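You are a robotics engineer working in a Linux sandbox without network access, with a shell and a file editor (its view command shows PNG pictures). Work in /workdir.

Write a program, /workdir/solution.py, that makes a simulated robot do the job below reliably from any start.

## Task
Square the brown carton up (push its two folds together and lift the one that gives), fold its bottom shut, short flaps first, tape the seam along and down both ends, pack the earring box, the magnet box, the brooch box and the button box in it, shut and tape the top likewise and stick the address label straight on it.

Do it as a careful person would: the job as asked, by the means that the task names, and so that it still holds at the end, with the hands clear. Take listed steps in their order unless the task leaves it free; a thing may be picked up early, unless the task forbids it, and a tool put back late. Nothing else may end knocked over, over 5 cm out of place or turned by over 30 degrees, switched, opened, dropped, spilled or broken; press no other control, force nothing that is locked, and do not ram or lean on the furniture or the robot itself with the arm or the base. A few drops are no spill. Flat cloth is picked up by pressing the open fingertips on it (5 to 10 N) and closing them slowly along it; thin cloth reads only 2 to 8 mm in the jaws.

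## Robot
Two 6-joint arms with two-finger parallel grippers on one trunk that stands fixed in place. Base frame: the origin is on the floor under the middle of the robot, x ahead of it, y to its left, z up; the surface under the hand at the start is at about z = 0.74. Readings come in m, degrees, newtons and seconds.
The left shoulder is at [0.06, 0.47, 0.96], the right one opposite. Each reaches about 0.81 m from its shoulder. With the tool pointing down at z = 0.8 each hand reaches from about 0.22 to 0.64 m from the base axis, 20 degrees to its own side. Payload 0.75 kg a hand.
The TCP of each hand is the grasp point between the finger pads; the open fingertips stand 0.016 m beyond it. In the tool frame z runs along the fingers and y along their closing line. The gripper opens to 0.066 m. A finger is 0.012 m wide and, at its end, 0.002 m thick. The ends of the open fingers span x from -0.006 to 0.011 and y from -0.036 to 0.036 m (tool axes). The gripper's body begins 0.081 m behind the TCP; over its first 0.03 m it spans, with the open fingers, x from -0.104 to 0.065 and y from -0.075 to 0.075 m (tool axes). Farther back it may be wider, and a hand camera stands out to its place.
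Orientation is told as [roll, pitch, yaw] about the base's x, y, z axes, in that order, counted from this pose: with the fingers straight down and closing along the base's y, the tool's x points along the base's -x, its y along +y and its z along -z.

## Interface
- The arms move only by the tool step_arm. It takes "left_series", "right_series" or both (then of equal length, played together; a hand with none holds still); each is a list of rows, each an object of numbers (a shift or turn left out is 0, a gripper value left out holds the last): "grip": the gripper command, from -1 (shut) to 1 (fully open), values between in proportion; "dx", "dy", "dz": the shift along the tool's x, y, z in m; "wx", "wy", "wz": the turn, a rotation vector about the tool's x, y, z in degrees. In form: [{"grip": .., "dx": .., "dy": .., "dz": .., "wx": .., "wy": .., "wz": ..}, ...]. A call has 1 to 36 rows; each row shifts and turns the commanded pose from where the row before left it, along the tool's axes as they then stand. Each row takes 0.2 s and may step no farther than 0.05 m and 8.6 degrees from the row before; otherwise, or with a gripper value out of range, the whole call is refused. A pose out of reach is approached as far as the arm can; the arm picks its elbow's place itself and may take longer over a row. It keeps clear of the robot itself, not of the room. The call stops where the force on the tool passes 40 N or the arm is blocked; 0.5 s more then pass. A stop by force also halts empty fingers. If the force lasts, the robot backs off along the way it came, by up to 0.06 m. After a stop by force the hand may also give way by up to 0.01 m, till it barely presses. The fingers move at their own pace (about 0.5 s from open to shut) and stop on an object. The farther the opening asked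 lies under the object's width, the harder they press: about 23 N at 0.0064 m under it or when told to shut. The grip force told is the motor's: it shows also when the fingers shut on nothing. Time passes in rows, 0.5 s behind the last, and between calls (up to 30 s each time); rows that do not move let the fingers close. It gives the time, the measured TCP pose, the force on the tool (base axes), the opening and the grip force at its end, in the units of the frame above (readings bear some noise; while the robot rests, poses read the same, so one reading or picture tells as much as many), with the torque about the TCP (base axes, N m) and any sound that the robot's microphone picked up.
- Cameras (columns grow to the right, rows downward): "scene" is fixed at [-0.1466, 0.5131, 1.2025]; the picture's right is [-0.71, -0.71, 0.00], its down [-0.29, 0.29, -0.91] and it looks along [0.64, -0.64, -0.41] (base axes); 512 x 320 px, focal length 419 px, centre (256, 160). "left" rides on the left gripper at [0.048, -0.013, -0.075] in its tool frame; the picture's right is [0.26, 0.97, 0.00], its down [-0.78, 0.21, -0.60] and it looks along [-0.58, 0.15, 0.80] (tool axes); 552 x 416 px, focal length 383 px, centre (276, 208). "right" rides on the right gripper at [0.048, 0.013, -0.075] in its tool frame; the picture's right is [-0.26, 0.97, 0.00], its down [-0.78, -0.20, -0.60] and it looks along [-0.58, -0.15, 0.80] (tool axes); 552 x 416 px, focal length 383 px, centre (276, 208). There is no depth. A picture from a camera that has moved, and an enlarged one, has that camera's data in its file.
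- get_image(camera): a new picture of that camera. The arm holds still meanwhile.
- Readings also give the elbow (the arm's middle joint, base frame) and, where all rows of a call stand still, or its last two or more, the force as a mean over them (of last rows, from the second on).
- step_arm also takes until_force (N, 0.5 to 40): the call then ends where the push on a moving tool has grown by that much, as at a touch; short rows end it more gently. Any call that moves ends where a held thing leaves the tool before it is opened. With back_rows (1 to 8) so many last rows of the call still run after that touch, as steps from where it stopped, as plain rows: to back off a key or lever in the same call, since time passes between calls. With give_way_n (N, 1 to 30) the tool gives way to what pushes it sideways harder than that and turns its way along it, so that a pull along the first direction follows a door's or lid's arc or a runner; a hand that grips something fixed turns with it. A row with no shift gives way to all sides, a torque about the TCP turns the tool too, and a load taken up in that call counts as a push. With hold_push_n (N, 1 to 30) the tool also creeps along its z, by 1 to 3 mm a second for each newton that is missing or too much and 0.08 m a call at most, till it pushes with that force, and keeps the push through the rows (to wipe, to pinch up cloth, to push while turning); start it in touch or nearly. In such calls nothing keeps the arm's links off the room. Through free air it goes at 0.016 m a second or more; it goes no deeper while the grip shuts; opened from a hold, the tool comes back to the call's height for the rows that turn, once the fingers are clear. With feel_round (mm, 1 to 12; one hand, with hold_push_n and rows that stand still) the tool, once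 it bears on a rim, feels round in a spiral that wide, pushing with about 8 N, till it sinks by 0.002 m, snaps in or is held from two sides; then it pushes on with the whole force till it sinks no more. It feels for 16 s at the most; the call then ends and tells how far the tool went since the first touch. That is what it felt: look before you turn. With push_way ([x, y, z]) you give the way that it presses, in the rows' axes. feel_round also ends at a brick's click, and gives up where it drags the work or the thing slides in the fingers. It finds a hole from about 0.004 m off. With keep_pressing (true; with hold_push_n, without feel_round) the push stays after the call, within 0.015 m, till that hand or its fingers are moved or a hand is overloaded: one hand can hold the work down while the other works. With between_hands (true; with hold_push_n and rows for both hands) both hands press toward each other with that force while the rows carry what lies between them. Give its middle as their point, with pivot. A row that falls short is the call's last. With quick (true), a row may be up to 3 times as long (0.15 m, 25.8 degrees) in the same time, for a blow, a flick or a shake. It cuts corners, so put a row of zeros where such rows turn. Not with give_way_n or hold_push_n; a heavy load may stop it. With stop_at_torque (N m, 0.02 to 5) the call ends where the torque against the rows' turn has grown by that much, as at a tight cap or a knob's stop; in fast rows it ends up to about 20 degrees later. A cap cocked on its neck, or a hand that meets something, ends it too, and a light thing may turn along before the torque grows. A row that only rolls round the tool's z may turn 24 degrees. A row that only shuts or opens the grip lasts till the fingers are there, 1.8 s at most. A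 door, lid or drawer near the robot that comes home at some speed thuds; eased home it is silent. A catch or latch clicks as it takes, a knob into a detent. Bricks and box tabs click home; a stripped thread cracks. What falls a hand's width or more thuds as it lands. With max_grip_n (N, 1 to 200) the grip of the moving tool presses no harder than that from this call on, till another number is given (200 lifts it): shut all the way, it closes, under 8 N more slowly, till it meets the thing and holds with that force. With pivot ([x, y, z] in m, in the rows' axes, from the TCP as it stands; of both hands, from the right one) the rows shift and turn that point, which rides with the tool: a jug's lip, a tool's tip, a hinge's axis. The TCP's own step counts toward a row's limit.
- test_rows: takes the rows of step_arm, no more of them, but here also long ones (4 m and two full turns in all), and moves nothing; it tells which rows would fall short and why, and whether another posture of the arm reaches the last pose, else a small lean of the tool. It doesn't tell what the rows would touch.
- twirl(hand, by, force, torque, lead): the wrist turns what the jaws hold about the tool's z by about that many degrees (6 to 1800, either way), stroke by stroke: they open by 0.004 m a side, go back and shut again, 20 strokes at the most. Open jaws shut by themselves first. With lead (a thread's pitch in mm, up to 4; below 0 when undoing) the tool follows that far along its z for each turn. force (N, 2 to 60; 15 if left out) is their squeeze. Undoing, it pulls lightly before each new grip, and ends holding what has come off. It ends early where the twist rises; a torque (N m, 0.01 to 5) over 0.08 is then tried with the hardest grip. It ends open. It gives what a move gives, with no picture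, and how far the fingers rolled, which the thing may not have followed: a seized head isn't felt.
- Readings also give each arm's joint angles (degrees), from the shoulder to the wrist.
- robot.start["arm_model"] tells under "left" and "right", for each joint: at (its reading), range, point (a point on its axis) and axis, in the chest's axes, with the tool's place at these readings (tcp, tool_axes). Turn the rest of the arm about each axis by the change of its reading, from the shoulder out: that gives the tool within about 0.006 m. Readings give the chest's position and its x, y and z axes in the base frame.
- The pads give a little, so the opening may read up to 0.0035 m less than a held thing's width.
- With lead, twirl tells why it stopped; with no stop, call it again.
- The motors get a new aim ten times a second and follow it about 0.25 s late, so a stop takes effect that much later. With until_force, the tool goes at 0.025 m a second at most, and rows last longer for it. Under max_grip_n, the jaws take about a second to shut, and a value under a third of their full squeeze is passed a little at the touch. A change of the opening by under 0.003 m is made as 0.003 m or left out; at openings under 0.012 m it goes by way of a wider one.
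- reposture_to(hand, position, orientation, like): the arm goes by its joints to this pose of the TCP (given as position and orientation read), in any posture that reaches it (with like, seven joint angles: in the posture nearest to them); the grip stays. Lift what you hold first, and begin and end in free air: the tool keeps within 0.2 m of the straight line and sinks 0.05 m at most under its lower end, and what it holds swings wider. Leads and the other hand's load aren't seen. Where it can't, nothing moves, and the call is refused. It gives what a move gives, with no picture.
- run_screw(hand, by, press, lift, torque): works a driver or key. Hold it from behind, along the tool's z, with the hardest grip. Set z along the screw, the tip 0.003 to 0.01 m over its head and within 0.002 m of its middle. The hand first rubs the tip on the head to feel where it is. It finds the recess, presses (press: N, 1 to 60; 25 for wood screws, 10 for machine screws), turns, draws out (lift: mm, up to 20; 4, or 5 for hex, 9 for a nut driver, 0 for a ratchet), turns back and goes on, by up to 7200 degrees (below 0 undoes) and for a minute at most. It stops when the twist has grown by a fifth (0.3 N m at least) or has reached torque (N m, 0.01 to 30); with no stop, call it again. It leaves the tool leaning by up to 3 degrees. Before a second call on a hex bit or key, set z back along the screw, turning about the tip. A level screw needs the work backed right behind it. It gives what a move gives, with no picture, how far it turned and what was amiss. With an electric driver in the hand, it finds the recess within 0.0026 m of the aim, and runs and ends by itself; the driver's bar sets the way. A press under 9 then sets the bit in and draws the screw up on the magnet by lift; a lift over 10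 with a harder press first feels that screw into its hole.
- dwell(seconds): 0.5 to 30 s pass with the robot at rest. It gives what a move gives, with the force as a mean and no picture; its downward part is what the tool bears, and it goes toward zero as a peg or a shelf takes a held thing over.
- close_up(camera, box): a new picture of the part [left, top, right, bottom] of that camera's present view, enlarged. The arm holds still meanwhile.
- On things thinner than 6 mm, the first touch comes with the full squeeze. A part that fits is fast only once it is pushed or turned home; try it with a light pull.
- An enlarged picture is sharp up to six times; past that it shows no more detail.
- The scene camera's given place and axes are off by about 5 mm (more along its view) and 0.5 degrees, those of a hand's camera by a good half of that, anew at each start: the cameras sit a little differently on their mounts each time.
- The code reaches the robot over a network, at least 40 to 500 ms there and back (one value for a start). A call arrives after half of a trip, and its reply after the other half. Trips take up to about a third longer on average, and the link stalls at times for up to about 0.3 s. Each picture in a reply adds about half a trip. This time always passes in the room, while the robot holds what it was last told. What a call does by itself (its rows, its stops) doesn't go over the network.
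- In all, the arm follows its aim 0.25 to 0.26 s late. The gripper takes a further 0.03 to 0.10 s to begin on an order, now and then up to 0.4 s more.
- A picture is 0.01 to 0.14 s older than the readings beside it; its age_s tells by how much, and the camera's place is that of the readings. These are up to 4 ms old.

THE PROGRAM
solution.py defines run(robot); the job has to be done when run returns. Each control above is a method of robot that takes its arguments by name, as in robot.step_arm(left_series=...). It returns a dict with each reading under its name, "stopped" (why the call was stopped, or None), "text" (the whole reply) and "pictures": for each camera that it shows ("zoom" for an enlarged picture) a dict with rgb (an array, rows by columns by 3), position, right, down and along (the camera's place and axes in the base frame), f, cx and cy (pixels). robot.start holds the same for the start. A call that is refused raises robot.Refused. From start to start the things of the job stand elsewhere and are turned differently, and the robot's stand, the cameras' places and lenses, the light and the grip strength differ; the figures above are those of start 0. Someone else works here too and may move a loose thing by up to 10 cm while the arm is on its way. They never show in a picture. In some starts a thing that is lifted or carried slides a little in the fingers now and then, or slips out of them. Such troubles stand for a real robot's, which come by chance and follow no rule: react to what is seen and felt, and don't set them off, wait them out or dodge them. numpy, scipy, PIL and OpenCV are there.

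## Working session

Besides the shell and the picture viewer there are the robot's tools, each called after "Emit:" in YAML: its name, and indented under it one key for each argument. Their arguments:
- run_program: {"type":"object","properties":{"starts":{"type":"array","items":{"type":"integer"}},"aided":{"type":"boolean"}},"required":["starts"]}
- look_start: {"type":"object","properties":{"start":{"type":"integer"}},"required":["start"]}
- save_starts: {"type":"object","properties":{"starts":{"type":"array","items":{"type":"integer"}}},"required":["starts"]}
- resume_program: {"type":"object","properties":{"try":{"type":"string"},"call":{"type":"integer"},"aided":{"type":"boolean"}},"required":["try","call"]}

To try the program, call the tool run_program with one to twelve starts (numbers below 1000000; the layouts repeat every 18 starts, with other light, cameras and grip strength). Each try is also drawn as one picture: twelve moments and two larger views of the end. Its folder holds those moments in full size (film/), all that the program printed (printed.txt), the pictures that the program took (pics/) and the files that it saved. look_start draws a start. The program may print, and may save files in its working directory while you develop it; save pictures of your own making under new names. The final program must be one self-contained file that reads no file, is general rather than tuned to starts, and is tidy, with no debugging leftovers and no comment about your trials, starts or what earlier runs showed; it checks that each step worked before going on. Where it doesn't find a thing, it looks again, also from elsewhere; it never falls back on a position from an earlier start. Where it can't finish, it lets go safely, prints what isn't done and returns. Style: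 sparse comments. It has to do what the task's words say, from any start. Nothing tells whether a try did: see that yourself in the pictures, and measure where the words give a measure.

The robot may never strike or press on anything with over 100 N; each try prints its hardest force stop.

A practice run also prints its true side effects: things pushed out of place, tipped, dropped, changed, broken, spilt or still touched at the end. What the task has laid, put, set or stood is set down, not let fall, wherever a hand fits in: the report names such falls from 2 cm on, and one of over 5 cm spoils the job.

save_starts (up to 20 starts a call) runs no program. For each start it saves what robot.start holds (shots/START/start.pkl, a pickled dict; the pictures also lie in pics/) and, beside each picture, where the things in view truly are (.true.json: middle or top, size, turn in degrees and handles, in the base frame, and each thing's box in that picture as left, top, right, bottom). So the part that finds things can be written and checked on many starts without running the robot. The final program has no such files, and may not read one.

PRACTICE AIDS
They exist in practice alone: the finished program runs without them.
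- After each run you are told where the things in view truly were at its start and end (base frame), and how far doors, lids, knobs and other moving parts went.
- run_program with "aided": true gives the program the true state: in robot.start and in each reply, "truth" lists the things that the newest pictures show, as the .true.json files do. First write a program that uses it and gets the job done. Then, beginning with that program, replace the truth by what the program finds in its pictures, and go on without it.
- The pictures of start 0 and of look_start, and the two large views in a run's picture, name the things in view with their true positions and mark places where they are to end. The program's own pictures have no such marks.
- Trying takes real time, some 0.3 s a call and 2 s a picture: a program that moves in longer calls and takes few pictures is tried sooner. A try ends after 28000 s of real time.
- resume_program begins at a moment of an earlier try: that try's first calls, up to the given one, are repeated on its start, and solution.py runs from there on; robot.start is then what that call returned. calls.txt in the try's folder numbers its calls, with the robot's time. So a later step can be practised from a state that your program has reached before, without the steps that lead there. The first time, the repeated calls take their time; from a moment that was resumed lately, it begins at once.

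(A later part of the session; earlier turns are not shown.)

```bash
cd /workdir && cat src/20_calib.py src/30_see.py src/40_job.py
```

```text
# ---------------------------------------------------------------- calibration

def features(view):
    grey = cv2.cvtColor(view.rgb, cv2.COLOR_RGB2GRAY)
    grey = cv2.convertScaleAbs(grey, alpha=200.0 / max(np.percentile(grey, 98), 20))
    points, marks = cv2.SIFT_create(1500, contrastThreshold=0.012).detectAndCompute(grey, view.clear.astype(np.uint8))
    if marks is None:
        return np.zeros((0, 2)), np.zeros((0, 128), np.float32)
    return np.array([k.pt for k in points]) - 0.25, np.sqrt(marks / (marks.sum(1, keepdims=True) + 1e-9))


def link_features(views, found, slack):
    """Tracks of features that look alike and whose rays meet within slack (radians)."""
    rays = [v.rays(f[0]) for v, f in zip(views, found)]
    rays = [r / np.linalg.norm(r, axis=1, keepdims=True) for r in rays]
    links = []
    for i, a in enumerate(views):
        for j, b in enumerate(views[:i]):
            base = b.pose.p - a.pose.p
            if min(len(rays[i]), len(rays[j])) < 2 or norm(base) < 0.01:
                continue
            cost = 2 - 2 * found[i][1] @ found[j][1].T
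            planes = np.cross(base, rays[i])
            planes /= np.linalg.norm(planes, axis=1, keepdims=True)
            cost[np.abs(planes @ rays[j].T) > slack] = 4
            best = cost.argmin(1)
            two = np.partition(cost, 1, axis=1)
            own = np.arange(len(best))
            good = (two[:, 0] < 0.55 * np.minimum(two[:, 1], 0.45)) & (cost.argmin(0)[best] == own)
            own, best = own[good], best[good]
            if slack > 0.02:
                if len(own) < 10:
                    continue
                flat = lambda v, px: (px - v.centre) / v.f
                kept = cv2.findEssentialMat(flat(a, found[i][0][own]), flat(b, found[j][0][best]), np.eye(3),
                                            cv2.RANSAC, 0.999, 1.2 / a.f)[1]
                if kept is None or kept.sum() < 10:
                    continue
                own, best = own[kept[:, 0] > 0], best[kept[:, 0] > 0]
            links += [((i, int(m)), (j, int(n))) for m, n in zip(own, best)]
    groups = {}
    for a, b in links:
        ga, gb = groups.setdefault(a, {a[0]: a[1]}), groups.setdefault(b, {b[0]: b[1]})
        if ga is not gb and not ga.keys() & gb.keys():
            ga.update(gb)
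            groups.update({item: ga for item in gb.items()})
    points, sightings = [], []
    for group in {id(g): g for g in groups.values()}.values():
        across = [np.eye(3) - np.outer(rays[i][k], rays[i][k]) for i, k in group.items()]
        if np.linalg.eigvalsh(sum(across))[0] < 0.01:
            continue
        p = np.linalg.solve(sum(across), sum(Q @ views[i].pose.p for Q, i in zip(across, group)))
        if TABLE - 0.08 < p[2] < 1.1 and 0.2 < p[0] < 1.0:
            sightings += [(i, len(points), *found[i][0][k]) for i, k in group.items()]
            points.append(p)
    return np.array(points), np.array(sightings)


def adjust(rig, views, points, sightings, blur):
    """Bundle adjustment of the joint offsets, the camera mounts and the scene camera."""
    which, point, pixels = sightings[:, 0].astype(int), sightings[:, 1].astype(int), sightings[:, 2:]
    focal = np.array([v.f for v in views])[which, None]
    centre = np.array([v.centre for v in views])[which]
    spread = np.r_[np.tile([1.0, 1.0, 1.0, 3.0, 3.0, 4.0] + [0.004] * 3 + [0.25] * 3, 2), [0.007] * 3, [0.5] * 3]
    scene_told = Camera(rig.robot.start['pictures']['scene']).pose

    def state():
        parts = [np.r_[a.offset, a.mount.p, rotvec(a.mount.R)] for a in rig.arms.values()]
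        d = scene_told.inv @ rig.scene.pose
        return np.r_[parts[0], parts[1], d.p, rotvec(d.R)]

    def apply(x):
        for arm, v in zip(rig.arms.values(), x[:24].reshape(2, 12)):
            arm.offset, arm.mount = v[:6].copy(), Pose(v[6:9], turn(v[9:]))
        rig.scene.pose = scene_told @ Pose(x[24:27], turn(x[27:]))
        for v in views:
            v.pose = rig.scene.pose if v.name == 'scene' else rig.arms[v.name].true_camera(v.told, v.read_q)

    x = state()
    for step in range(24):
        apply(x)
        moves = np.zeros((len(views), 6, 30))
        for v, m in zip(views, moves):
            first = {'left': 6, 'right': 18, 'scene': 24}[v.name]
            m[:3, first:first + 3], m[3:, first + 3:first + 6] = v.pose.R, np.radians(v.pose.R)
            if v.name != 'scene':
                arm = rig.arms[v.name]
                _, directions, pivots = arm.chain(v.read_q + arm.offset)
                m[:, first - 6:first] = np.radians(np.c_[np.cross(directions, v.pose.p - pivots), directions].T)
        R = np.array([v.pose.R for v in views])[which]
        d = points[point] - np.array([v.pose.p for v in views])[which]
        local = np.einsum('nji,nj->ni', R, d)
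        depth = np.maximum(local[:, 2:], 0.02)
        error = centre + focal * local[:, :2] / depth - pixels
        miss = np.linalg.norm(error, axis=1)
        scale = max(0.6, blur * 0.75 ** step)
        weight = (local[:, 2] > 0.03) / (1 + (miss / scale / 2) ** 2) / scale
        lens = np.zeros((len(d), 2, 3))
        lens[:, 0, 0] = lens[:, 1, 1] = 1
        lens[:, :, 2] = -local[:, :2] / depth
        by_point = np.einsum('nij,nkj->nik', lens * (focal / depth * weight[:, None])[:, :, None], R)
        by_rig = np.concatenate([-by_point, np.cross(by_point, d[:, None, :])], 2) @ moves[which]
        V = np.tile(np.eye(3) * 100.0, (len(points), 1, 1))
        W, g = np.zeros((len(points), 30, 3)), np.zeros((len(points), 3))
        r = error * weight[:, None]
        np.add.at(V, point, by_point.transpose(0, 2, 1) @ by_point)
        np.add.at(W, point, by_rig.transpose(0, 2, 1) @ by_point)
        np.add.at(g, point, np.einsum('nij,ni->nj', by_point, r))
        Vi = np.linalg.inv(V)
        J = by_rig.reshape(-1, 30)
        trust = 0.25
        H = trust * (J.T @ J - np.einsum('pik,pjk->ij', W @ Vi, W)) + np.diag(spread ** -2.0)
        b = trust * (J.T @ r.ravel() - np.einsum('pik,pk->i', W @ Vi, g)) + x / spread ** 2
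        dx = -np.linalg.solve(H, b)
        points = points - np.einsum('pij,pj->pi', Vi, g + dx @ W)
        x = x + dx
    apply(x)
    return points, miss, np.linalg.inv(H)


def calibrate(rig, views):
    """Returns the landmarks, how many sightings agree per view, and the uncertainty."""
    found = [features(v) for v in views]
    for slack, blur in ((0.17, 25.0), (0.012, 3.0), (0.005, 1.0)):
        points, sightings = link_features(views, found, slack)
        if len(points) < 30:
            raise Trouble('too little is seen to calibrate the arms')
        points, miss, covariance = adjust(rig, views, points, sightings, blur)
    good = sightings[miss < 1.2].astype(int)
    for arm in rig.arms.values():
        arm.rebase()
    return points[np.bincount(good[:, 1], minlength=len(points)) >= 3], np.bincount(good[:, 0], minlength=len(views)), covariance


SURVEY = {
    'left': [(-61, -18, 122, 22, 26, -78), (-60, -20, 142, 44, 29, -71), (-24, 9, 82, -32, 93, -51),
             (-33, 26, 65, -40, 97, -66), (-29, 29, 57, -16, 93, 16), (-27, 39, 61, -40, 102, 28),
             (-1, 31, 76, -54, 108, 58), (10, 11, 122, -57, 77, 19), (-39, -12, 125, -71, 22, -26),
             (-47, -7, 130, -17, 22, 39), (4, -18, 152, -77, 49, 75)],
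    'right': [(24, 25, 75, 39, 87, 20), (5, -7, 102, 34, 83, 76), (-28, -2, 98, 37, 94, 43),
              (-9, 16, 86, 63, 102, 3), (-44, -27, 119, 44, 80, -61), (-34, -16, 128, 38, 83, -90),
              (24, -33, 151, 73, 23, -38), (51, 7, 93, 5, 71, -30), (46, 7, 75, -18, 97, -38),
              (60, 16, 59, -18, 108, 41), (67, -23, 126, -45, 38, 125)]}


def survey(rig):
    """Looks over the table from many postures and calibrates on what is seen."""
    for hand, arm in rig.arms.items():
        rig.reposture(hand, arm.inverse(Pose((0.33, 0.2 * arm.side, 1.07), DOWN), vec(0, 0, 90, 0, 90, 0)))
    views = []
    for left, right in zip(SURVEY['left'], SURVEY['right']):
        rig.swing(left=vec(*left), right=vec(*right), rest=2)
        views += [rig.look(h) for h in HANDS]
    views.append(rig.look('scene'))
    return views, calibrate(rig, views)


class Seer(Mover):
    pass


# ---------------------------------------------------------------- the job

TIP = vec(0.003, 0, 0.016)


def with_point(R, point, at):
    """The tool pose with axes R that puts its own point at the given place."""
    return Pose(at - R @ point, R)


class Job(Seer):
    @property
    def carton(self):
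        return self.things['carton']

    def reach(self, name, way, options, what, gap=None, touch=(), instead=dict, **more):
        """Brings the hands to the start of the best way and looks again, till the thing is where it was planned for."""
        for attempt in range(4):
            choices = self.enter(way, options, what, gap, (name, *touch), instead(), **more)
            if self.observe(name) < 0.012:
                ways = way(*choices)
                self.move(**{h: poses[0] for h, poses in ways.items()}, rest=1)
                self.settle(*ways)
                return choices
        raise Trouble(f'the {name} does not stay in place')

    def along(self, ways, part, **options):
        return self.move(**{h: poses[part] for h, poses in ways.items()}, **options)

    def room_for(self, *placings, name='carton'):
        others = Solid([b for other, t in self.things.items() if other not in (name, 'table') for b in t.blocks()])
        return others.distance(np.vstack([thing.outline() for thing in placings])).min()

    # ------------------------------------------------------------ moving the carton

    def carry(self, places, roll):
        """Both hands clasp the end walls, and slide the carton or roll it by a quarter turn."""
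        quarter, routes = roll - self.carton.roll, {}

        def route(place):
            carton = self.carton
            if (id(carton), place) not in routes:
                start = np.r_[carton.middle.p[:2], carton.yaw, carton.roll]
                stops = [carton.resting(*s) for s in np.linspace(start, (*place, roll), 9)]
                lift = 0.015 * Z if quarter else 0 * Z
                poses = [carton.middle] + [s.middle + lift for s in stops] + [stops[-1].middle - lift / 5]
                free = self.room_for(*stops[2::2]) > 0.01
                routes[id(carton), place] = poses if free else None
            return routes[id(carton), place]

        def way(place, slant, swing, offset):
            poses, ways = route(place), {}
            for hand, arm in self.arms.items() if poses else ():
                R = spin(0, swing - quarter / 2 - self.carton.roll) @ spin(1, arm.side * (slant - 90)) @ spin(2, 90 - 90 * arm.side) @ DOWN
                off, on = (with_point(R, TIP * [-1, 1, 1], vec(-arm.side * (Carton.END + out), 0, offset)) for out in (0.025, -0.007))
                ways[hand] = [poses[0] @ off] + [p @ on for p in poses] + [poses[-1] @ off]
            return ways

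        offset = -0.022 if roll == -180 else 0.0
        grips = ([(abs(swing) / 150 + (slant - 10) / 60, slant, swing) for slant in (10, 16) for swing in (0, -15, 15)] if quarter
                 else [((58 - slant) / 150, slant, 0) for slant in (58, 48, 38)])
        options = [(cost + more, tuple(place), slant, swing, offset) for cost, *place in places for more, slant, swing in grips]
        choices = self.reach('carton', way, options, 'move the carton', 0.066, instead=lambda: {'carton': None})
        ways, before = way(*choices), self.carton
        if not ways:
            return
        self.along(ways, np.s_[1:2], step=0.008, rest=1)
        self.along(ways, np.s_[2:-1], step=0.014, twist=4, rest=2)
        self.along(ways, np.s_[-1:], step=0.008, rest=1)
        self.things['carton'] = before.resting(*choices[0], roll)
        self.observe('carton', [before.resting(*choices[0], before.roll)])

    def bring(self, roll, places):
        """Carries the carton till it stands at one of the places (cost, x, y, yaw), rolled as asked."""
        for attempt in range(6):
            carton = self.carton
            if carton.roll == roll and any(norm(carton.middle.p[:2] - (x, y)) < 0.015 and abs(carton.yaw - yaw) < 5
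                                           for cost, x, y, yaw in places if cost < 0.1 + attempt):
                return
            square_on = abs(carton.yaw + 90) < 30 or carton.roll == 90
            self.carry(places, carton.roll + int(np.clip(roll - carton.roll, -90, 90)) * square_on)
        raise Trouble('the carton cannot be brought into place')

    def bench(self, y=-0.03):
        return [(abs(dx) * 5 + abs(dy) * 3 + abs(turned) / 100, self.depth + dx, y + dy, turned - 88)
                for dx, dy, turned in product((0, -0.02, 0.02), (0, -0.025, 0.025), (0, 10))]

    # ------------------------------------------------------------ flaps

    def short_flaps(self, most):
        def tip(arm, side, aside, angle, off):
            lid, a, lean = self.carton.lid, np.radians(angle), np.interp(angle, (90, 135, 170), (30, 15, -3))
            R = spin(1, -arm.side * lean) @ spin(0, 15 * side) @ spin(2, 90 * side) @ DOWN
            u = 0.1065 - 0.04 * np.sin(a) + off * np.cos(a)
            return lid @ with_point(R, TIP, vec(-arm.side * u, side * aside, 0.04 * np.cos(a) + off * np.sin(a) - 0.0045))

        def way(side, aside):
            first = min(self.carton.upper[1::2].min() - 10, 60)
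            steps = [(first, 0.02)] + [(a, 0.004) for a in np.linspace(first, most, 14)] + [(a, 0.008) for a in np.linspace(most, 60, 8)]
            return {h: [tip(arm, side, aside, *step) for step in steps] for h, arm in self.arms.items()}

        options = [(abs(aside - 0.025) * 10, side, aside) for side in (1, -1) for aside in (0.025, 0.015)]
        ways = way(*self.reach('carton', way, options, 'fold the short flaps', 0.0,
                               instead=lambda: {'carton': self.carton.folded(1, most)}))
        self.along(ways, np.s_[1:15], step=0.012, rest=1)
        self.along(ways, np.s_[15:], step=0.015, rest=1)
        self.things['carton'] = self.carton.folded(1, most - 63)
        self.observe('carton')

    def long_flaps(self, to):
        """Folds both long flaps down, or spreads them if the angle is below 0."""
        face = np.sign(to)

        def tip(arm, side, lean, apart, angle, off):
            a, off = np.radians(angle), face * off
            R = spin(1, -arm.side * lean) @ spin(2, 90 - 90 * arm.side) @ DOWN
            v = 0.0765 - 0.06 * np.sin(a) + (off + face * 0.006) * np.cos(a)
            return self.carton.lid @ with_point(R, vec(0.009, 0, 0.016), vec(-arm.side * apart, side * arm.side * v, 0.06 * np.cos(a) + off * np.sin(a)))

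        def way(*choices):
            first = face * (face * self.carton.upper[::2]).min()
            steps = ([(first, 0.018)] + [(a, 0.004) for a in np.linspace(first, to, 10)] + [(to, -0.006)]
                     + [(a, 0.01) for a in np.linspace(to, to - face * 65, 4)])
            return {h: [tip(arm, *choices, *step) for step in steps] for h, arm in self.arms.items()}

        options = [(abs(lean - 42) / 60 + (apart - 0.04) * 10, side, lean, apart)
                   for side, lean, apart in product((1, -1), (42, 34, 50), (0.04, 0.055))]
        ways = way(*self.reach('carton', way, options, 'fold the long flaps', 0.0,
                               instead=lambda: {'carton': self.carton.folded(0, to)}))
        self.along(ways, np.s_[1:12], step=0.01, rest=1)
        self.along(ways, np.s_[12:], step=0.012, rest=1)
        self.things['carton'] = self.carton.folded(0, to - face * 47)
        self.observe('carton')

    def shut(self):
        for most in (155, 163, 170):
            if self.carton.upper[::2].max() > 15:
                self.long_flaps(-60)
            self.bring(self.carton.roll, self.bench())
            self.short_flaps(most)
            if self.carton.upper[1::2].min() > 83:
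                self.long_flaps(90)
                if self.carton.upper[::2].min() > 30:
                    return
        raise Trouble('the flaps do not fold')

    # ------------------------------------------------------------ boxes

    def box_way(self, name, hand):
        def way(turned, tilt, sway, off):
            pose = self.things[name].pose @ Pose(0 * Z, spin(2, turned)) @ Pose((off, 0, 0.022), spin(0, sway) @ spin(1, -tilt) @ DOWN)
            return {hand: [pose - 0.04 * pose.R[:, 2] + 0.02 * Z, pose, pose + 0.04 * Z]}
        return way

    def box_grips(self, name, packing=False):
        length, width, _ = BOXES[name]
        ways = product(range(0, 360, 90 if length == width else 180), *(((22, 27), (0,), (0,)) if packing else
                       ((22, 10, 0, 35, -15, 46, -30, -42), (0, 13, -13), (0, length / 2 - 0.017, 0.017 - length / 2))))
        return [(abs(tilt - 22) / 200 + abs(sway) / 35 + 0.15 * bool(off), turned, tilt, sway, off) for turned, tilt, sway, off in ways]

    def can_take(self, name, hand, packing=False):
        return self.choose(self.box_way(name, hand), self.box_grips(name, packing), 0.066, [name, 'table', 'beyond'], enough=0, least=0.1)

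    def take_box(self, name, hand, packing=False):
        way = self.box_way(name, hand)
        for attempt in range(4):
            _, on, above = way(*self.reach(name, way, self.box_grips(name, packing), f'pick the {name} up', 0.066, ['table', 'beyond']))[hand]
            self.move(**{hand: on}, step=0.012, rest=1)
            if abs(self.grip(hand, 0, rest=4, max_grip_n=14) - BOXES[name][1]) < 0.006:
                self.hold(hand, name)
                self.move(**{hand: above}, step=0.015, rest=1)
                if self.holds(hand, name):
                    return
            self.let_go(hand, 0.066)
            self.move(**{hand: above}, step=0.015, rest=1)
            self.observe(name)
        raise Trouble(f'the {name} cannot be picked up')

    def hold(self, hand, name, pose=None):
        arm, thing = self.arms[hand], self.things.pop(name)
        arm.load = name, thing.at(pose or arm.now.inv @ thing.pose)
        arm.held = np.vstack([b.spheres() for b in arm.load[1].blocks()])

    def holds(self, hand, name):
        return self.arms[hand].gap > 0.01

    def let_go(self, hand, gap):
        arm = self.arms[hand]
        if arm.load:
            self.things[arm.load[0]] = arm.load[1].at(arm.now @ arm.load[1].pose)
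        arm.load, arm.held, arm.weight = None, np.zeros((0, 4)), 0.0
        self.grip(hand, gap, rest=2)

    def box_grip(self, hand):
        """The tool in the frame of the box it holds, that frame turned so that x runs across the jaws."""
        grip = self.arms[hand].load[1].pose.inv
        return Pose(0 * Z, spin(2, -90 * round((heading(grip.R[:, 1]) - 90) / 90))) @ grip

    def set_down(self, name, hand, places):
        """Sets the held box down at one of the places (cost, x, y), with room for fingers at it and its neighbours."""
        fingers = lambda pose: Block(pose, (-0.014, -0.047, 0), (0.014, 0.047, 0.02))
        others = {other: t for other, t in self.things.items() if other not in ('table', 'beyond')}
        solid = Solid([b for t in others.values() for b in t.blocks()] + [fingers(t.pose) for other, t in others.items() if other in BOXES])
        outline, grip = box(name, Pose(0 * Z)).blocks()[0].points(0.015), self.box_grip(hand)

        def way(x, y, yaw):
            place = flat(x, y, yaw)
            points = place @ outline
            if points[:, 0].min() > self.edge and points[:, 1].max() < 0.355 and solid.distance(points).min() > 0.008:
                return {hand: [place @ grip + Z * up for up in (0.05, -0.002)]}

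        options = [(cost + 0.03 * (yaw % 90 > 0), x, y, yaw) for cost, x, y in places for yaw in range(0, 360, 30)]
        above, on = way(*self.enter(way, options, f'put the {name} aside', touch=['table', 'beyond'], enough=0.3))[hand]
        self.settle(hand)
        self.move(**{hand: on}, step=0.01, rest=2)
        self.let_go(hand, 0.066)
        self.move(**{hand: above}, step=0.015, rest=1)
        self.observe(name)

    def park(self, name):
        if not self.can_take(name, 'left') and self.can_take(name, 'right'):
            self.take_box(name, 'right')
            self.set_down(name, 'right', [(np.hypot(x - 0.34, y - 0.02) * 3, x, y)
                                          for x, y in product(np.arange(0.29, 0.46, 0.02), np.arange(-0.08, 0.12, 0.02))])
        self.take_box(name, 'left')
        self.set_down(name, 'left', [((0.33 - y) * 3 + abs(x - self.edge) * 0.3, x, y)
                                     for x, y in product(self.edge + np.arange(0.027, 0.3, 0.015), np.arange(0.2, 0.331, 0.016))])

    def pack(self, name, side, under):
        length, width, height = BOXES[name]
        self.take_box(name, 'left', packing=True)

        def way():
            floor = self.carton.lid - Z * (2 * Carton.LID - Carton.BOARD - under)
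            place = floor @ Pose(Y * side * (Carton.WIDE / 2 - length / 2 - 0.003), spin(2, side * 90))
            inward = floor.R[:, 1] * -side
            return {'left': [place @ self.box_grip('left') + inward * a + Z * up for a, up in
                             ((0.012, 0.15 - under), (0.012, 0.1 - under), (0.006, 0.07 - under), (0, 0.03), (0, -0.002))]}

        self.reach('carton', way, [(0,)], f'pack the {name}', touch=[*BOXES, 'table'])
        poses = way()['left']
        self.move(left=poses[1:], step=0.01, rest=2)
        self.let_go('left', width + 0.008)
        self.move(left=[poses[-1] + 0.03 * Z] + poses[-3::-1], step=0.015, rest=1)
        self.observe(name)
```

```bash
cd /workdir && cat src/42_square.py src/45_tape.py src/48_label.py src/49_work.py
```

```text
    # ------------------------------------------------------------ squaring up

    def feel_table(self, hand, pose):
        """How far above the pose the fingers stand when they touch the table."""
        return -self.press(hand, pose, -4 * Z, pose.p)

    def scoop_way(self, carton, u, lean, level=(0, 0)):
        """The left fingers pin the rim of the undermost flap while a right finger lifts the fold that gives."""
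        ground = carton.ground
        R = spin(0, 25) @ spin(1, -lean) @ DOWN
        pin = [ground @ with_point(R, vec(0.003 + 0.008 * np.sign(lean), -0.002, 0.016), vec(u, v, z + level[0]))
               for v, z in ((-0.131, 0.035), (-0.132, 0), (-0.131, 0.0065), (-0.117, 0.0065), (-0.116, -0.002))]

        def finger(u, z, tilt=42):
            return ground @ with_point(spin(2, 90) @ spin(0, tilt) @ spin(2, 0) @ DOWN, TIP - 0.034 * Y, vec(u, -0.02, z + level[1]))

        arc = [finger(0.106 + 0.142 * np.cos(np.radians(a)), 0.003 + 0.142 * np.sin(np.radians(a)), 42 + 0.3 * a) for a in range(0, 46, 5)]
        return {'left': pin, 'right': [finger(0.275, 0.035), finger(0.275, 0.0008), finger(0.272, 0.003)] + arc + arc[-2:2:-1] + [finger(0.285, 0.04)]}

    def push_way(self, carton, azimuth, lean, level=(0, 0)):
        """The left fingers back one fold; the right ones push the other toward it and on past square."""
        ground = carton.ground
        R = spin(2, azimuth) @ spin(1, -lean) @ DOWN
        back = [ground @ with_point(R, TIP + 0.006 * X, vec(u, -0.025, z + level[0])) for u, z in ((-0.125, 0.04), (-0.12, 0.005), (-0.113, -0.001))]

        def fold(angle):
            return vec(0.107 + 0.152 * np.cos(np.radians(angle)), -0.025, 0.006 + level[1] + 0.15 * np.sin(np.radians(angle)))

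        def finger(side, at):
            return ground @ with_point(spin(2, 90) @ spin(0, 28) @ DOWN, TIP + side * 0.0225 * Y, at)

        outer = lambda a, ahead=0.006: finger(-1, fold(a) - ahead * unit(fold(a) - fold(0) + 0.364 * X) - (0.006, 0, 0.015))
        inner = lambda a, deep: finger(1, fold(a) + (max(a - 95, 0) * 0.0005 - 0.046, 0, -deep))
        first = max(carton.shear, 12)
        return {'left': back, 'right': [outer(first, -0.03) + 0.03 * Z, outer(first, -0.02)] + [outer(a) for a in np.linspace(first, 80, 14)]
                + [inner(a, 0.006) for a in np.linspace(83, 135, 12)] + [inner(a, 0.004) for a in np.linspace(135, 80, 8)] + [inner(80, -0.045)]}

    SCOOPS = [(abs(u + 0.01) * 5 + lean / 200, u, lean) for u in (-0.01, -0.04, 0.02) for lean in (0, 20, 35, 44)]
    PUSHES = [(abs(azimuth) / 100 + (46 - lean) / 30, azimuth, lean) for azimuth in (0, 15, -15, 30) for lean in (46, 42)]

    def squarable(self, carton, spare):
        sheared = [carton.sheared(angle) for angle in (2, 135)]
        return (self.room_for(*sheared) > 0.003 + spare
                and all(self.choose(lambda *choices: way(carton, *choices), options, gap, ['carton', 'table'], {'carton': carton}, enough=0, least=0.05 + 35 * spare)
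                        for way, options, gap in ((self.scoop_way, self.SCOOPS, {'left': 0, 'right': 0.066}),
                                                  (self.push_way, self.PUSHES, {'left': 0, 'right': 0.045}))))

    def drag_way(self, start, shift, pivot=0.0, angle=0.0, lean=0.0):
        """The right fingertips drag the flat carton, as it would lie shifted by start; the left ones hold the point it turns about."""
        carton = self.carton
        ground, slope = carton.ground + start, np.sin(np.radians(carton.shear))
        stops = [ground.about(ground @ (pivot * X), Z * angle * s) + shift * s for s in np.linspace(0, 1, 7)]
        if self.room_for(*map(carton.laid, stops[::2])) < min(0.006, self.room_for(carton) - 0.001):
            return None
        tips = [stop @ with_point(spin(2, 90) @ DOWN, TIP, vec(0.19, 0, 0.007 + 0.15 * slope)) for stop in stops]
        ways = {'right': [tips[0] + 0.04 * Z] + tips}
        if angle:
            pin = with_point(spin(2, -90) @ spin(1, -lean) @ DOWN, TIP + 0.006 * X, ground @ vec(pivot, 0, 0.007 + (pivot + 0.105) * slope))
            ways['left'] = [pin + 0.04 * Z, pin]
        return ways

    def drag(self, *move):
        self.reach('carton', lambda: self.drag_way(0, *move), [(0,)], 'slide the flat carton', {'left': 0, 'right': 0.066}, ['table'])
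        ways = self.drag_way(0, *move)
        beyond = {hand: self.press(hand, poses[1], -7 * Z, poses[1].p) for hand, poses in ways.items()}
        tips = ways['right'][1:]
        self.move(right=[self.right.bearing(tip - beyond['right'] * Z, 3 * unit(tips[-1].p - tips[-2].p + 1e-9) - 7 * Z) for tip in tips[1:]],
                  step=0.01, twist=3, rest=2)
        self.things['carton'] = self.carton.laid(tips[-1] @ tips[0].inv @ self.carton.ground)
        self.lift_off(*ways)
        self.observe('carton')

    def lay_out(self):
        """Brings the flat carton to where both hands have room to square it up."""
        goal = None
        for attempt in range(12):
            carton = self.carton
            here = np.r_[carton.ground.p[:2], carton.yaw]
            there = goal is not None and norm((goal - here) * (1, 1, 0.003)) < 0.012
            if self.squarable(carton, 0 if there or attempt > 5 else 0.005):
                return
            if goal is None or not self.squarable(carton.laid(flat(*goal)), 0.002):
                places = sorted(np.array(list(product(np.arange(0.4, 0.48, 0.0075), np.arange(-0.21, 0, 0.02), range(-113, -75, 4)))),
                                key=lambda place: norm((place - here) * (1, 1, 0.002)) + 0.06 * (abs(place[2] - here[2]) > 3))
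                goal = next((place for spare in (0.01, 0.006, 0.002) for place in places if self.squarable(carton.laid(flat(*place)), spare)), None)
            if goal is None:
                break
            angle = goal[2] - here[2]
            options = [(0.6 * (1 - share) + np.hypot(dx, dy) * 3 + 0.2 * bool(dx or dy), vec(dx, dy, 0), 0, pivot, angle * share, lean)
                       for dx, dy, share, pivot, lean in product((0, -0.025, 0.025, -0.05, 0.05), (0, 0.04, 0.08), (1, 0.6, 0.3), (0.02, -0.07), (30, 46))]
            chosen = abs(angle) > 2 and self.choose(self.drag_way, options, 0.0, ['carton', 'table'], enough=0.4, least=0.05)
            if not chosen:
                self.drag(np.r_[(goal - here)[:2], 0])
            elif chosen[0][0].any():
                self.drag(chosen[0][0])
            else:
                self.drag(*chosen[0][1:])
        raise Trouble('there is no room to square the carton up')

    def square(self):
        level = [0.0, 0.0]
        for attempt in range(8):
            if abs(self.carton.shear - 90) < 6:
                return
            if self.carton.shear < 10:
                self.lay_out()
                way = lambda *choices: self.scoop_way(self.carton, *choices, level)
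                choices = self.reach('carton', way, self.SCOOPS, 'lift a fold', {'left': 0, 'right': 0.066}, ['table'])
                for k, hand in enumerate(HANDS):
                    level[k] += self.feel_table(hand, way(*choices)[hand][1])
                pin, scoop = way(*choices).values()
                self.move(left=pin[2] + 0.006 * Z, right=scoop[2] + 0.006 * Z)
                self.move(left=pin[2], right=scoop[2], rest=1)
                self.settle(*HANDS, within=0.001)
                self.move(left=pin[3], step=0.005, rest=1)
                self.press('left', pin[3] - 0.003 * Z, -9 * Z, pin[3] @ TIP)
                self.move(right=scoop[3], step=0.005, rest=1)
                self.move(right=scoop[4:], step=0.012, rest=1)
                self.move(left=[pin[2] + 0.008 * Z, pin[0]], rest=1)
                self.things['carton'] = self.carton.sheared(15)
            else:
                way = lambda *choices: self.push_way(self.carton, *choices, level)
                back, push = way(*self.reach('carton', way, self.PUSHES, 'push the folds together', {'left': 0, 'right': 0.045}, ['table'])).values()
                self.move(left=back[1:], right=[push[1]] * 2, step=0.01, rest=1)
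                self.move(right=push[2:17], step=0.015, rest=1)
                self.things['carton'] = self.carton.sheared(135)
                self.move(left=[back[1] + 0.01 * Z, back[0] - 0.12 * self.carton.pose.R[:, 0] - 0.03 * Z + 0.05 * Z])
                self.move(right=push[17:28], step=0.015, rest=2)
                self.move(right=push[28:], step=0.015, rest=1)
                self.things['carton'] = self.carton.sheared(89)
            self.observe('carton')
        raise Trouble('the carton does not square up')

    # ------------------------------------------------------------ tape

    def press(self, hand, pose, force, at):
        """Pushes at a point with that force, wherever the surface proves to be; gives its distance beyond the point."""
        arm, way, beyond = self.arms[hand], unit(force), 0.0
        for attempt in range(3):
            self.move(**{hand: arm.bearing(pose + beyond * way, force, at)}, step=0.008, rest=1)
            found = (arm.now @ pose.inv @ at - at) @ way
            if abs(found - beyond) < 0.002:
                break
            beyond = np.clip(found, -0.012, 0.018)
        return beyond

    def lift_off(self, *hands, height=0.04):
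        self.move(**{hand: self.arms[hand].now + height * Z for hand in hands}, step=0.015, rest=1)

    def take_gun(self):
        arm = self.right

        def way(askew):
            pose = self.things['gun'].pose @ Pose((-0.05, -0.017, -0.005), spin(2, askew) @ spin(1, -42) @ spin(2, 180) @ DOWN)
            return {'right': [pose + 0.07 * Z, pose]}

        for attempt in range(4):
            above, on = way(*self.reach('gun', way, [(abs(a) / 40, a) for a in range(-12, 13, 3)], 'pick the tape gun up', 0.055, ['table']))['right']
            self.move(right=on, step=0.01, rest=1)
            if abs(self.grip('right', 0, rest=4, max_grip_n=200) - 0.022) < 0.005:
                self.hold('right', 'gun', GUN_GRIP.inv)
                arm.weight, arm.centre_of_mass = 4.5, GUN_GRIP.inv @ vec(0.03, 0, 0)
                self.move(right=on + 0.1 * Z, step=0.008, rest=2)
                if self.holds('right', 'gun'):
                    return
            self.let_go('right', 0.055)
            self.lift_off('right', height=0.07)
            self.observe('gun')
        raise Trouble('the tape gun cannot be picked up')

    def return_gun(self):
        def way(dx, dy, askew):
            place = flat(*self.gun_home.p[:2] + (dx, dy), heading(self.gun_home.R[:, 0]) + askew, self.gun_home.p[2])
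            hanging = place @ self.right.load[1].pose.inv
            if self.room_for(Thing(place, GUN), name='gun') > 0.005:
                return {'right': [hanging + 0.08 * Z, hanging + 0.02 * Z, hanging.about(hanging.p, place.R[:, 1] * 9)]}

        options = [(abs(a) / 60 + np.hypot(dx, dy) * 15, dx, dy, a)
                   for dx, dy, a in product((0, -0.02, 0.02), (0, -0.02, 0.02), range(-15, 16, 5))]
        poses = way(*self.enter(way, options, 'put the tape gun back', touch=['table']))['right']
        self.settle('right')
        self.move(right=poses[1:], step=0.006, rest=2)
        self.let_go('right', 0.055)
        self.things['gun'].pose = flat(*self.things['gun'].pose.p[:2], self.things['gun'].yaw, self.gun_home.p[2])
        self.lift_off('right', height=0.08)
        self.observe('gun')

    def roller_at(self, u, z, pitch, v=0.0):
        """The right tool, when the gun stands pitched over the seam with its roller at that place of the lid's frame."""
        gun = with_point(spin(1, pitch) @ spin(0, 90), ROLLER, vec(u, v - 0.006, z))
        return self.carton.lid @ gun @ self.right.load[1].pose.inv

    def roll(self, stops, force):
        """Rolls through the stops (u, z, pitch) and tells whether tape came off the roll."""
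        lid, poses = self.carton.lid, [self.roller_at(*stop) for stop in stops]
        points, force = [lid @ vec(u, 0, z) for u, z, _ in stops], lid.R @ force
        beyond = self.press('right', poses[0], force, points[0]) * unit(force)
        self.move(right=[self.right.bearing(pose + beyond, force, at) for pose, at in zip(poses[1:], points[1:])], step=0.008, twist=4)
        return 'rip' in self.reading['text']

    def steady(self, grips, beside, force):
        """The left fingers bear down on the carton."""
        def way(u, v, azimuth, lean, twist):
            R = spin(2, azimuth) @ spin(1, -lean) @ DOWN @ spin(2, twist)
            pose = self.carton.lid @ with_point(R, TIP + X * 0.006 * spin(2, twist)[0, 0], vec(u, v, 0))
            return {'left': [pose + Z * (0.035 if v else 0.08), pose]}

        choices = self.enter(way, grips, 'hold the carton', 0.0 if grips[0][2] else 0.066, ['carton'],
                             {'carton': self.carton.folded(0, 90)}, beside)
        self.settle('left')
        self.press('left', way(*choices)['left'][1], -force * Z, self.carton.lid @ vec(*choices[:2], 0))
        self.things['carton'] = self.carton.folded(0, 90)

    def tape_stops(self):
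        end, r = Carton.END + ROLLER_RADIUS, ROLLER_RADIUS
        return ([(end + 0.02, -0.062, 85)], [(end, z, 85) for z in (-0.062, -0.04, -0.02, -0.003)],
                [(end, 0.024, 85), (end - 0.017, 0.022, 83)], [(u, r, 81) for u in (0.102, 0.08, 0.055, 0.03)],
                [(u, r, np.interp(u, (-0.1, 0.03), (42, 81))) for u in (0.03, 0, -0.03, -0.06, -0.09)],
                [(-0.09, r, 45), (r - end, r, 40)], [(-end - 0.006, 0.012, 38), (-end - 0.004, -0.008, 38)],
                [(-end, z, 38) for z in (-0.012, -0.03, -0.045, -0.06, -0.076)],
                [(-end - 0.012 - 0.005 * k, max(-0.076 + 0.004 * k, -0.07), min(40 + 5 * k, 70), -0.012 * k) for k in range(11)])

    def tape(self):
        start, up, over, first, second, last, round_, down, away = self.tape_stops()
        poses = lambda *parts: [self.roller_at(*stop) for part in parts for stop in part]
        track = lambda *parts: self.right.track([self.right.goal] + poses(*parts), self.right.q)[::2]
        way = lambda: {'right': poses(start, up, over, first, second, last, round_, down, away)}
        self.reach('carton', way, [(0,)], 'tape the seam', None, ['table'], lambda: {'carton': self.carton.folded(0, 90)})
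        self.steady([(abs(u + 0.06) * 10 + abs(lean - 42) / 50, u, 0, 0, lean, 0) for u in (-0.06, -0.07) for lean in (42, 35, 50)],
                    track(up, over, first), 18)
        self.roll(up, -6 * X)
        self.move(right=poses(over), step=0.008)
        self.roll(first, -8 * Z)
        self.lift_off('left')
        self.withdraw('left')
        self.roll(second, -8 * Z)
        self.steady([(abs(u - 0.02) * 5 + (v - 0.04) * 5 + abs(twist) / 500, u, v, azimuth, lean, twist) for u, v, azimuth, lean, twist
                     in product((0.02, 0.05), (0.04, 0.055), (-45, -60, -75), (50, 60), (0, 180, -90, 90))], track(last, round_, down, away), 13)
        self.roll(last, -6 * Z)
        self.move(right=poses(round_), step=0.005)
        self.roll(down, 5 * X)
        for pose in poses(away):
            self.move(right=pose, step=0.008, twist=4)
            if 'snap' in self.reading['text']:
                break
        self.lift_off('left')
        self.lift_off('right')
        self.observe('carton')

    # ------------------------------------------------------------ label

    def take_label(self):
        def way(tilt, twist):
            feeder = self.things['feeder'].pose
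            on = feeder @ with_point(spin(2, 90) @ spin(1, tilt - 90) @ DOWN @ spin(2, twist), TIP, vec(0, -0.066, 0.075))
            return {'left': [on - 0.04 * feeder.R[:, 1] + 0.004 * Z, on]}

        options = [(abs(tilt - 22) / 50, tilt, twist) for tilt in (22, 28, 35) for twist in (90, -90)]
        before, on = way(*self.reach('feeder', way, options, 'take the label', 0.022))['left']
        self.move(left=on, step=0.008, rest=1)
        self.grip('left', 0, rest=4, max_grip_n=200)

    # ------------------------------------------------------------ the whole

    def clear_boxes(self):
        for attempt in range(8):
            waiting = [name for name in BOXES if self.things[name].pose.p[1] < 0.195 or not self.can_take(name, 'left', True)]
            if not waiting:
                return
            self.park(max(waiting, key=lambda name: self.things[name].pose.p[1] + bool(self.can_take(name, 'left'))))

    def seal(self):
        self.bring(self.carton.roll, [(abs(dx) * 5 + abs(dy) * 3 + abs(yaw + 43) / 100, self.depth + 0.02 + dx, dy - 0.1, yaw)
                                      for dx, dy, yaw in product((0, -0.02, 0.02), (0, 0.02, -0.02), (-43, -35, -51))])
        self.take_gun()
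        self.tape()
        self.return_gun()

    def fill(self):
        self.long_flaps(-85)
        self.bring(-180, self.bench(0.03))
        heights = {1: 0.0, -1: 0.0}
        for name, side in zip(BOXES, (1, -1, 1, -1)):
            self.pack(name, side, heights[side])
            heights[side] += BOXES[name][2]

    def steps(self):
        return [('clear', self.clear_boxes), ('square', self.square), ('stand', lambda: self.bring(0, self.bench())),
                ('shut', self.shut), ('seal', self.seal), ('turn', lambda: self.bring(-180, self.bench())),
                ('fill', self.fill), ('shut2', self.shut), ('seal2', self.seal), ('label', self.take_label)]
```

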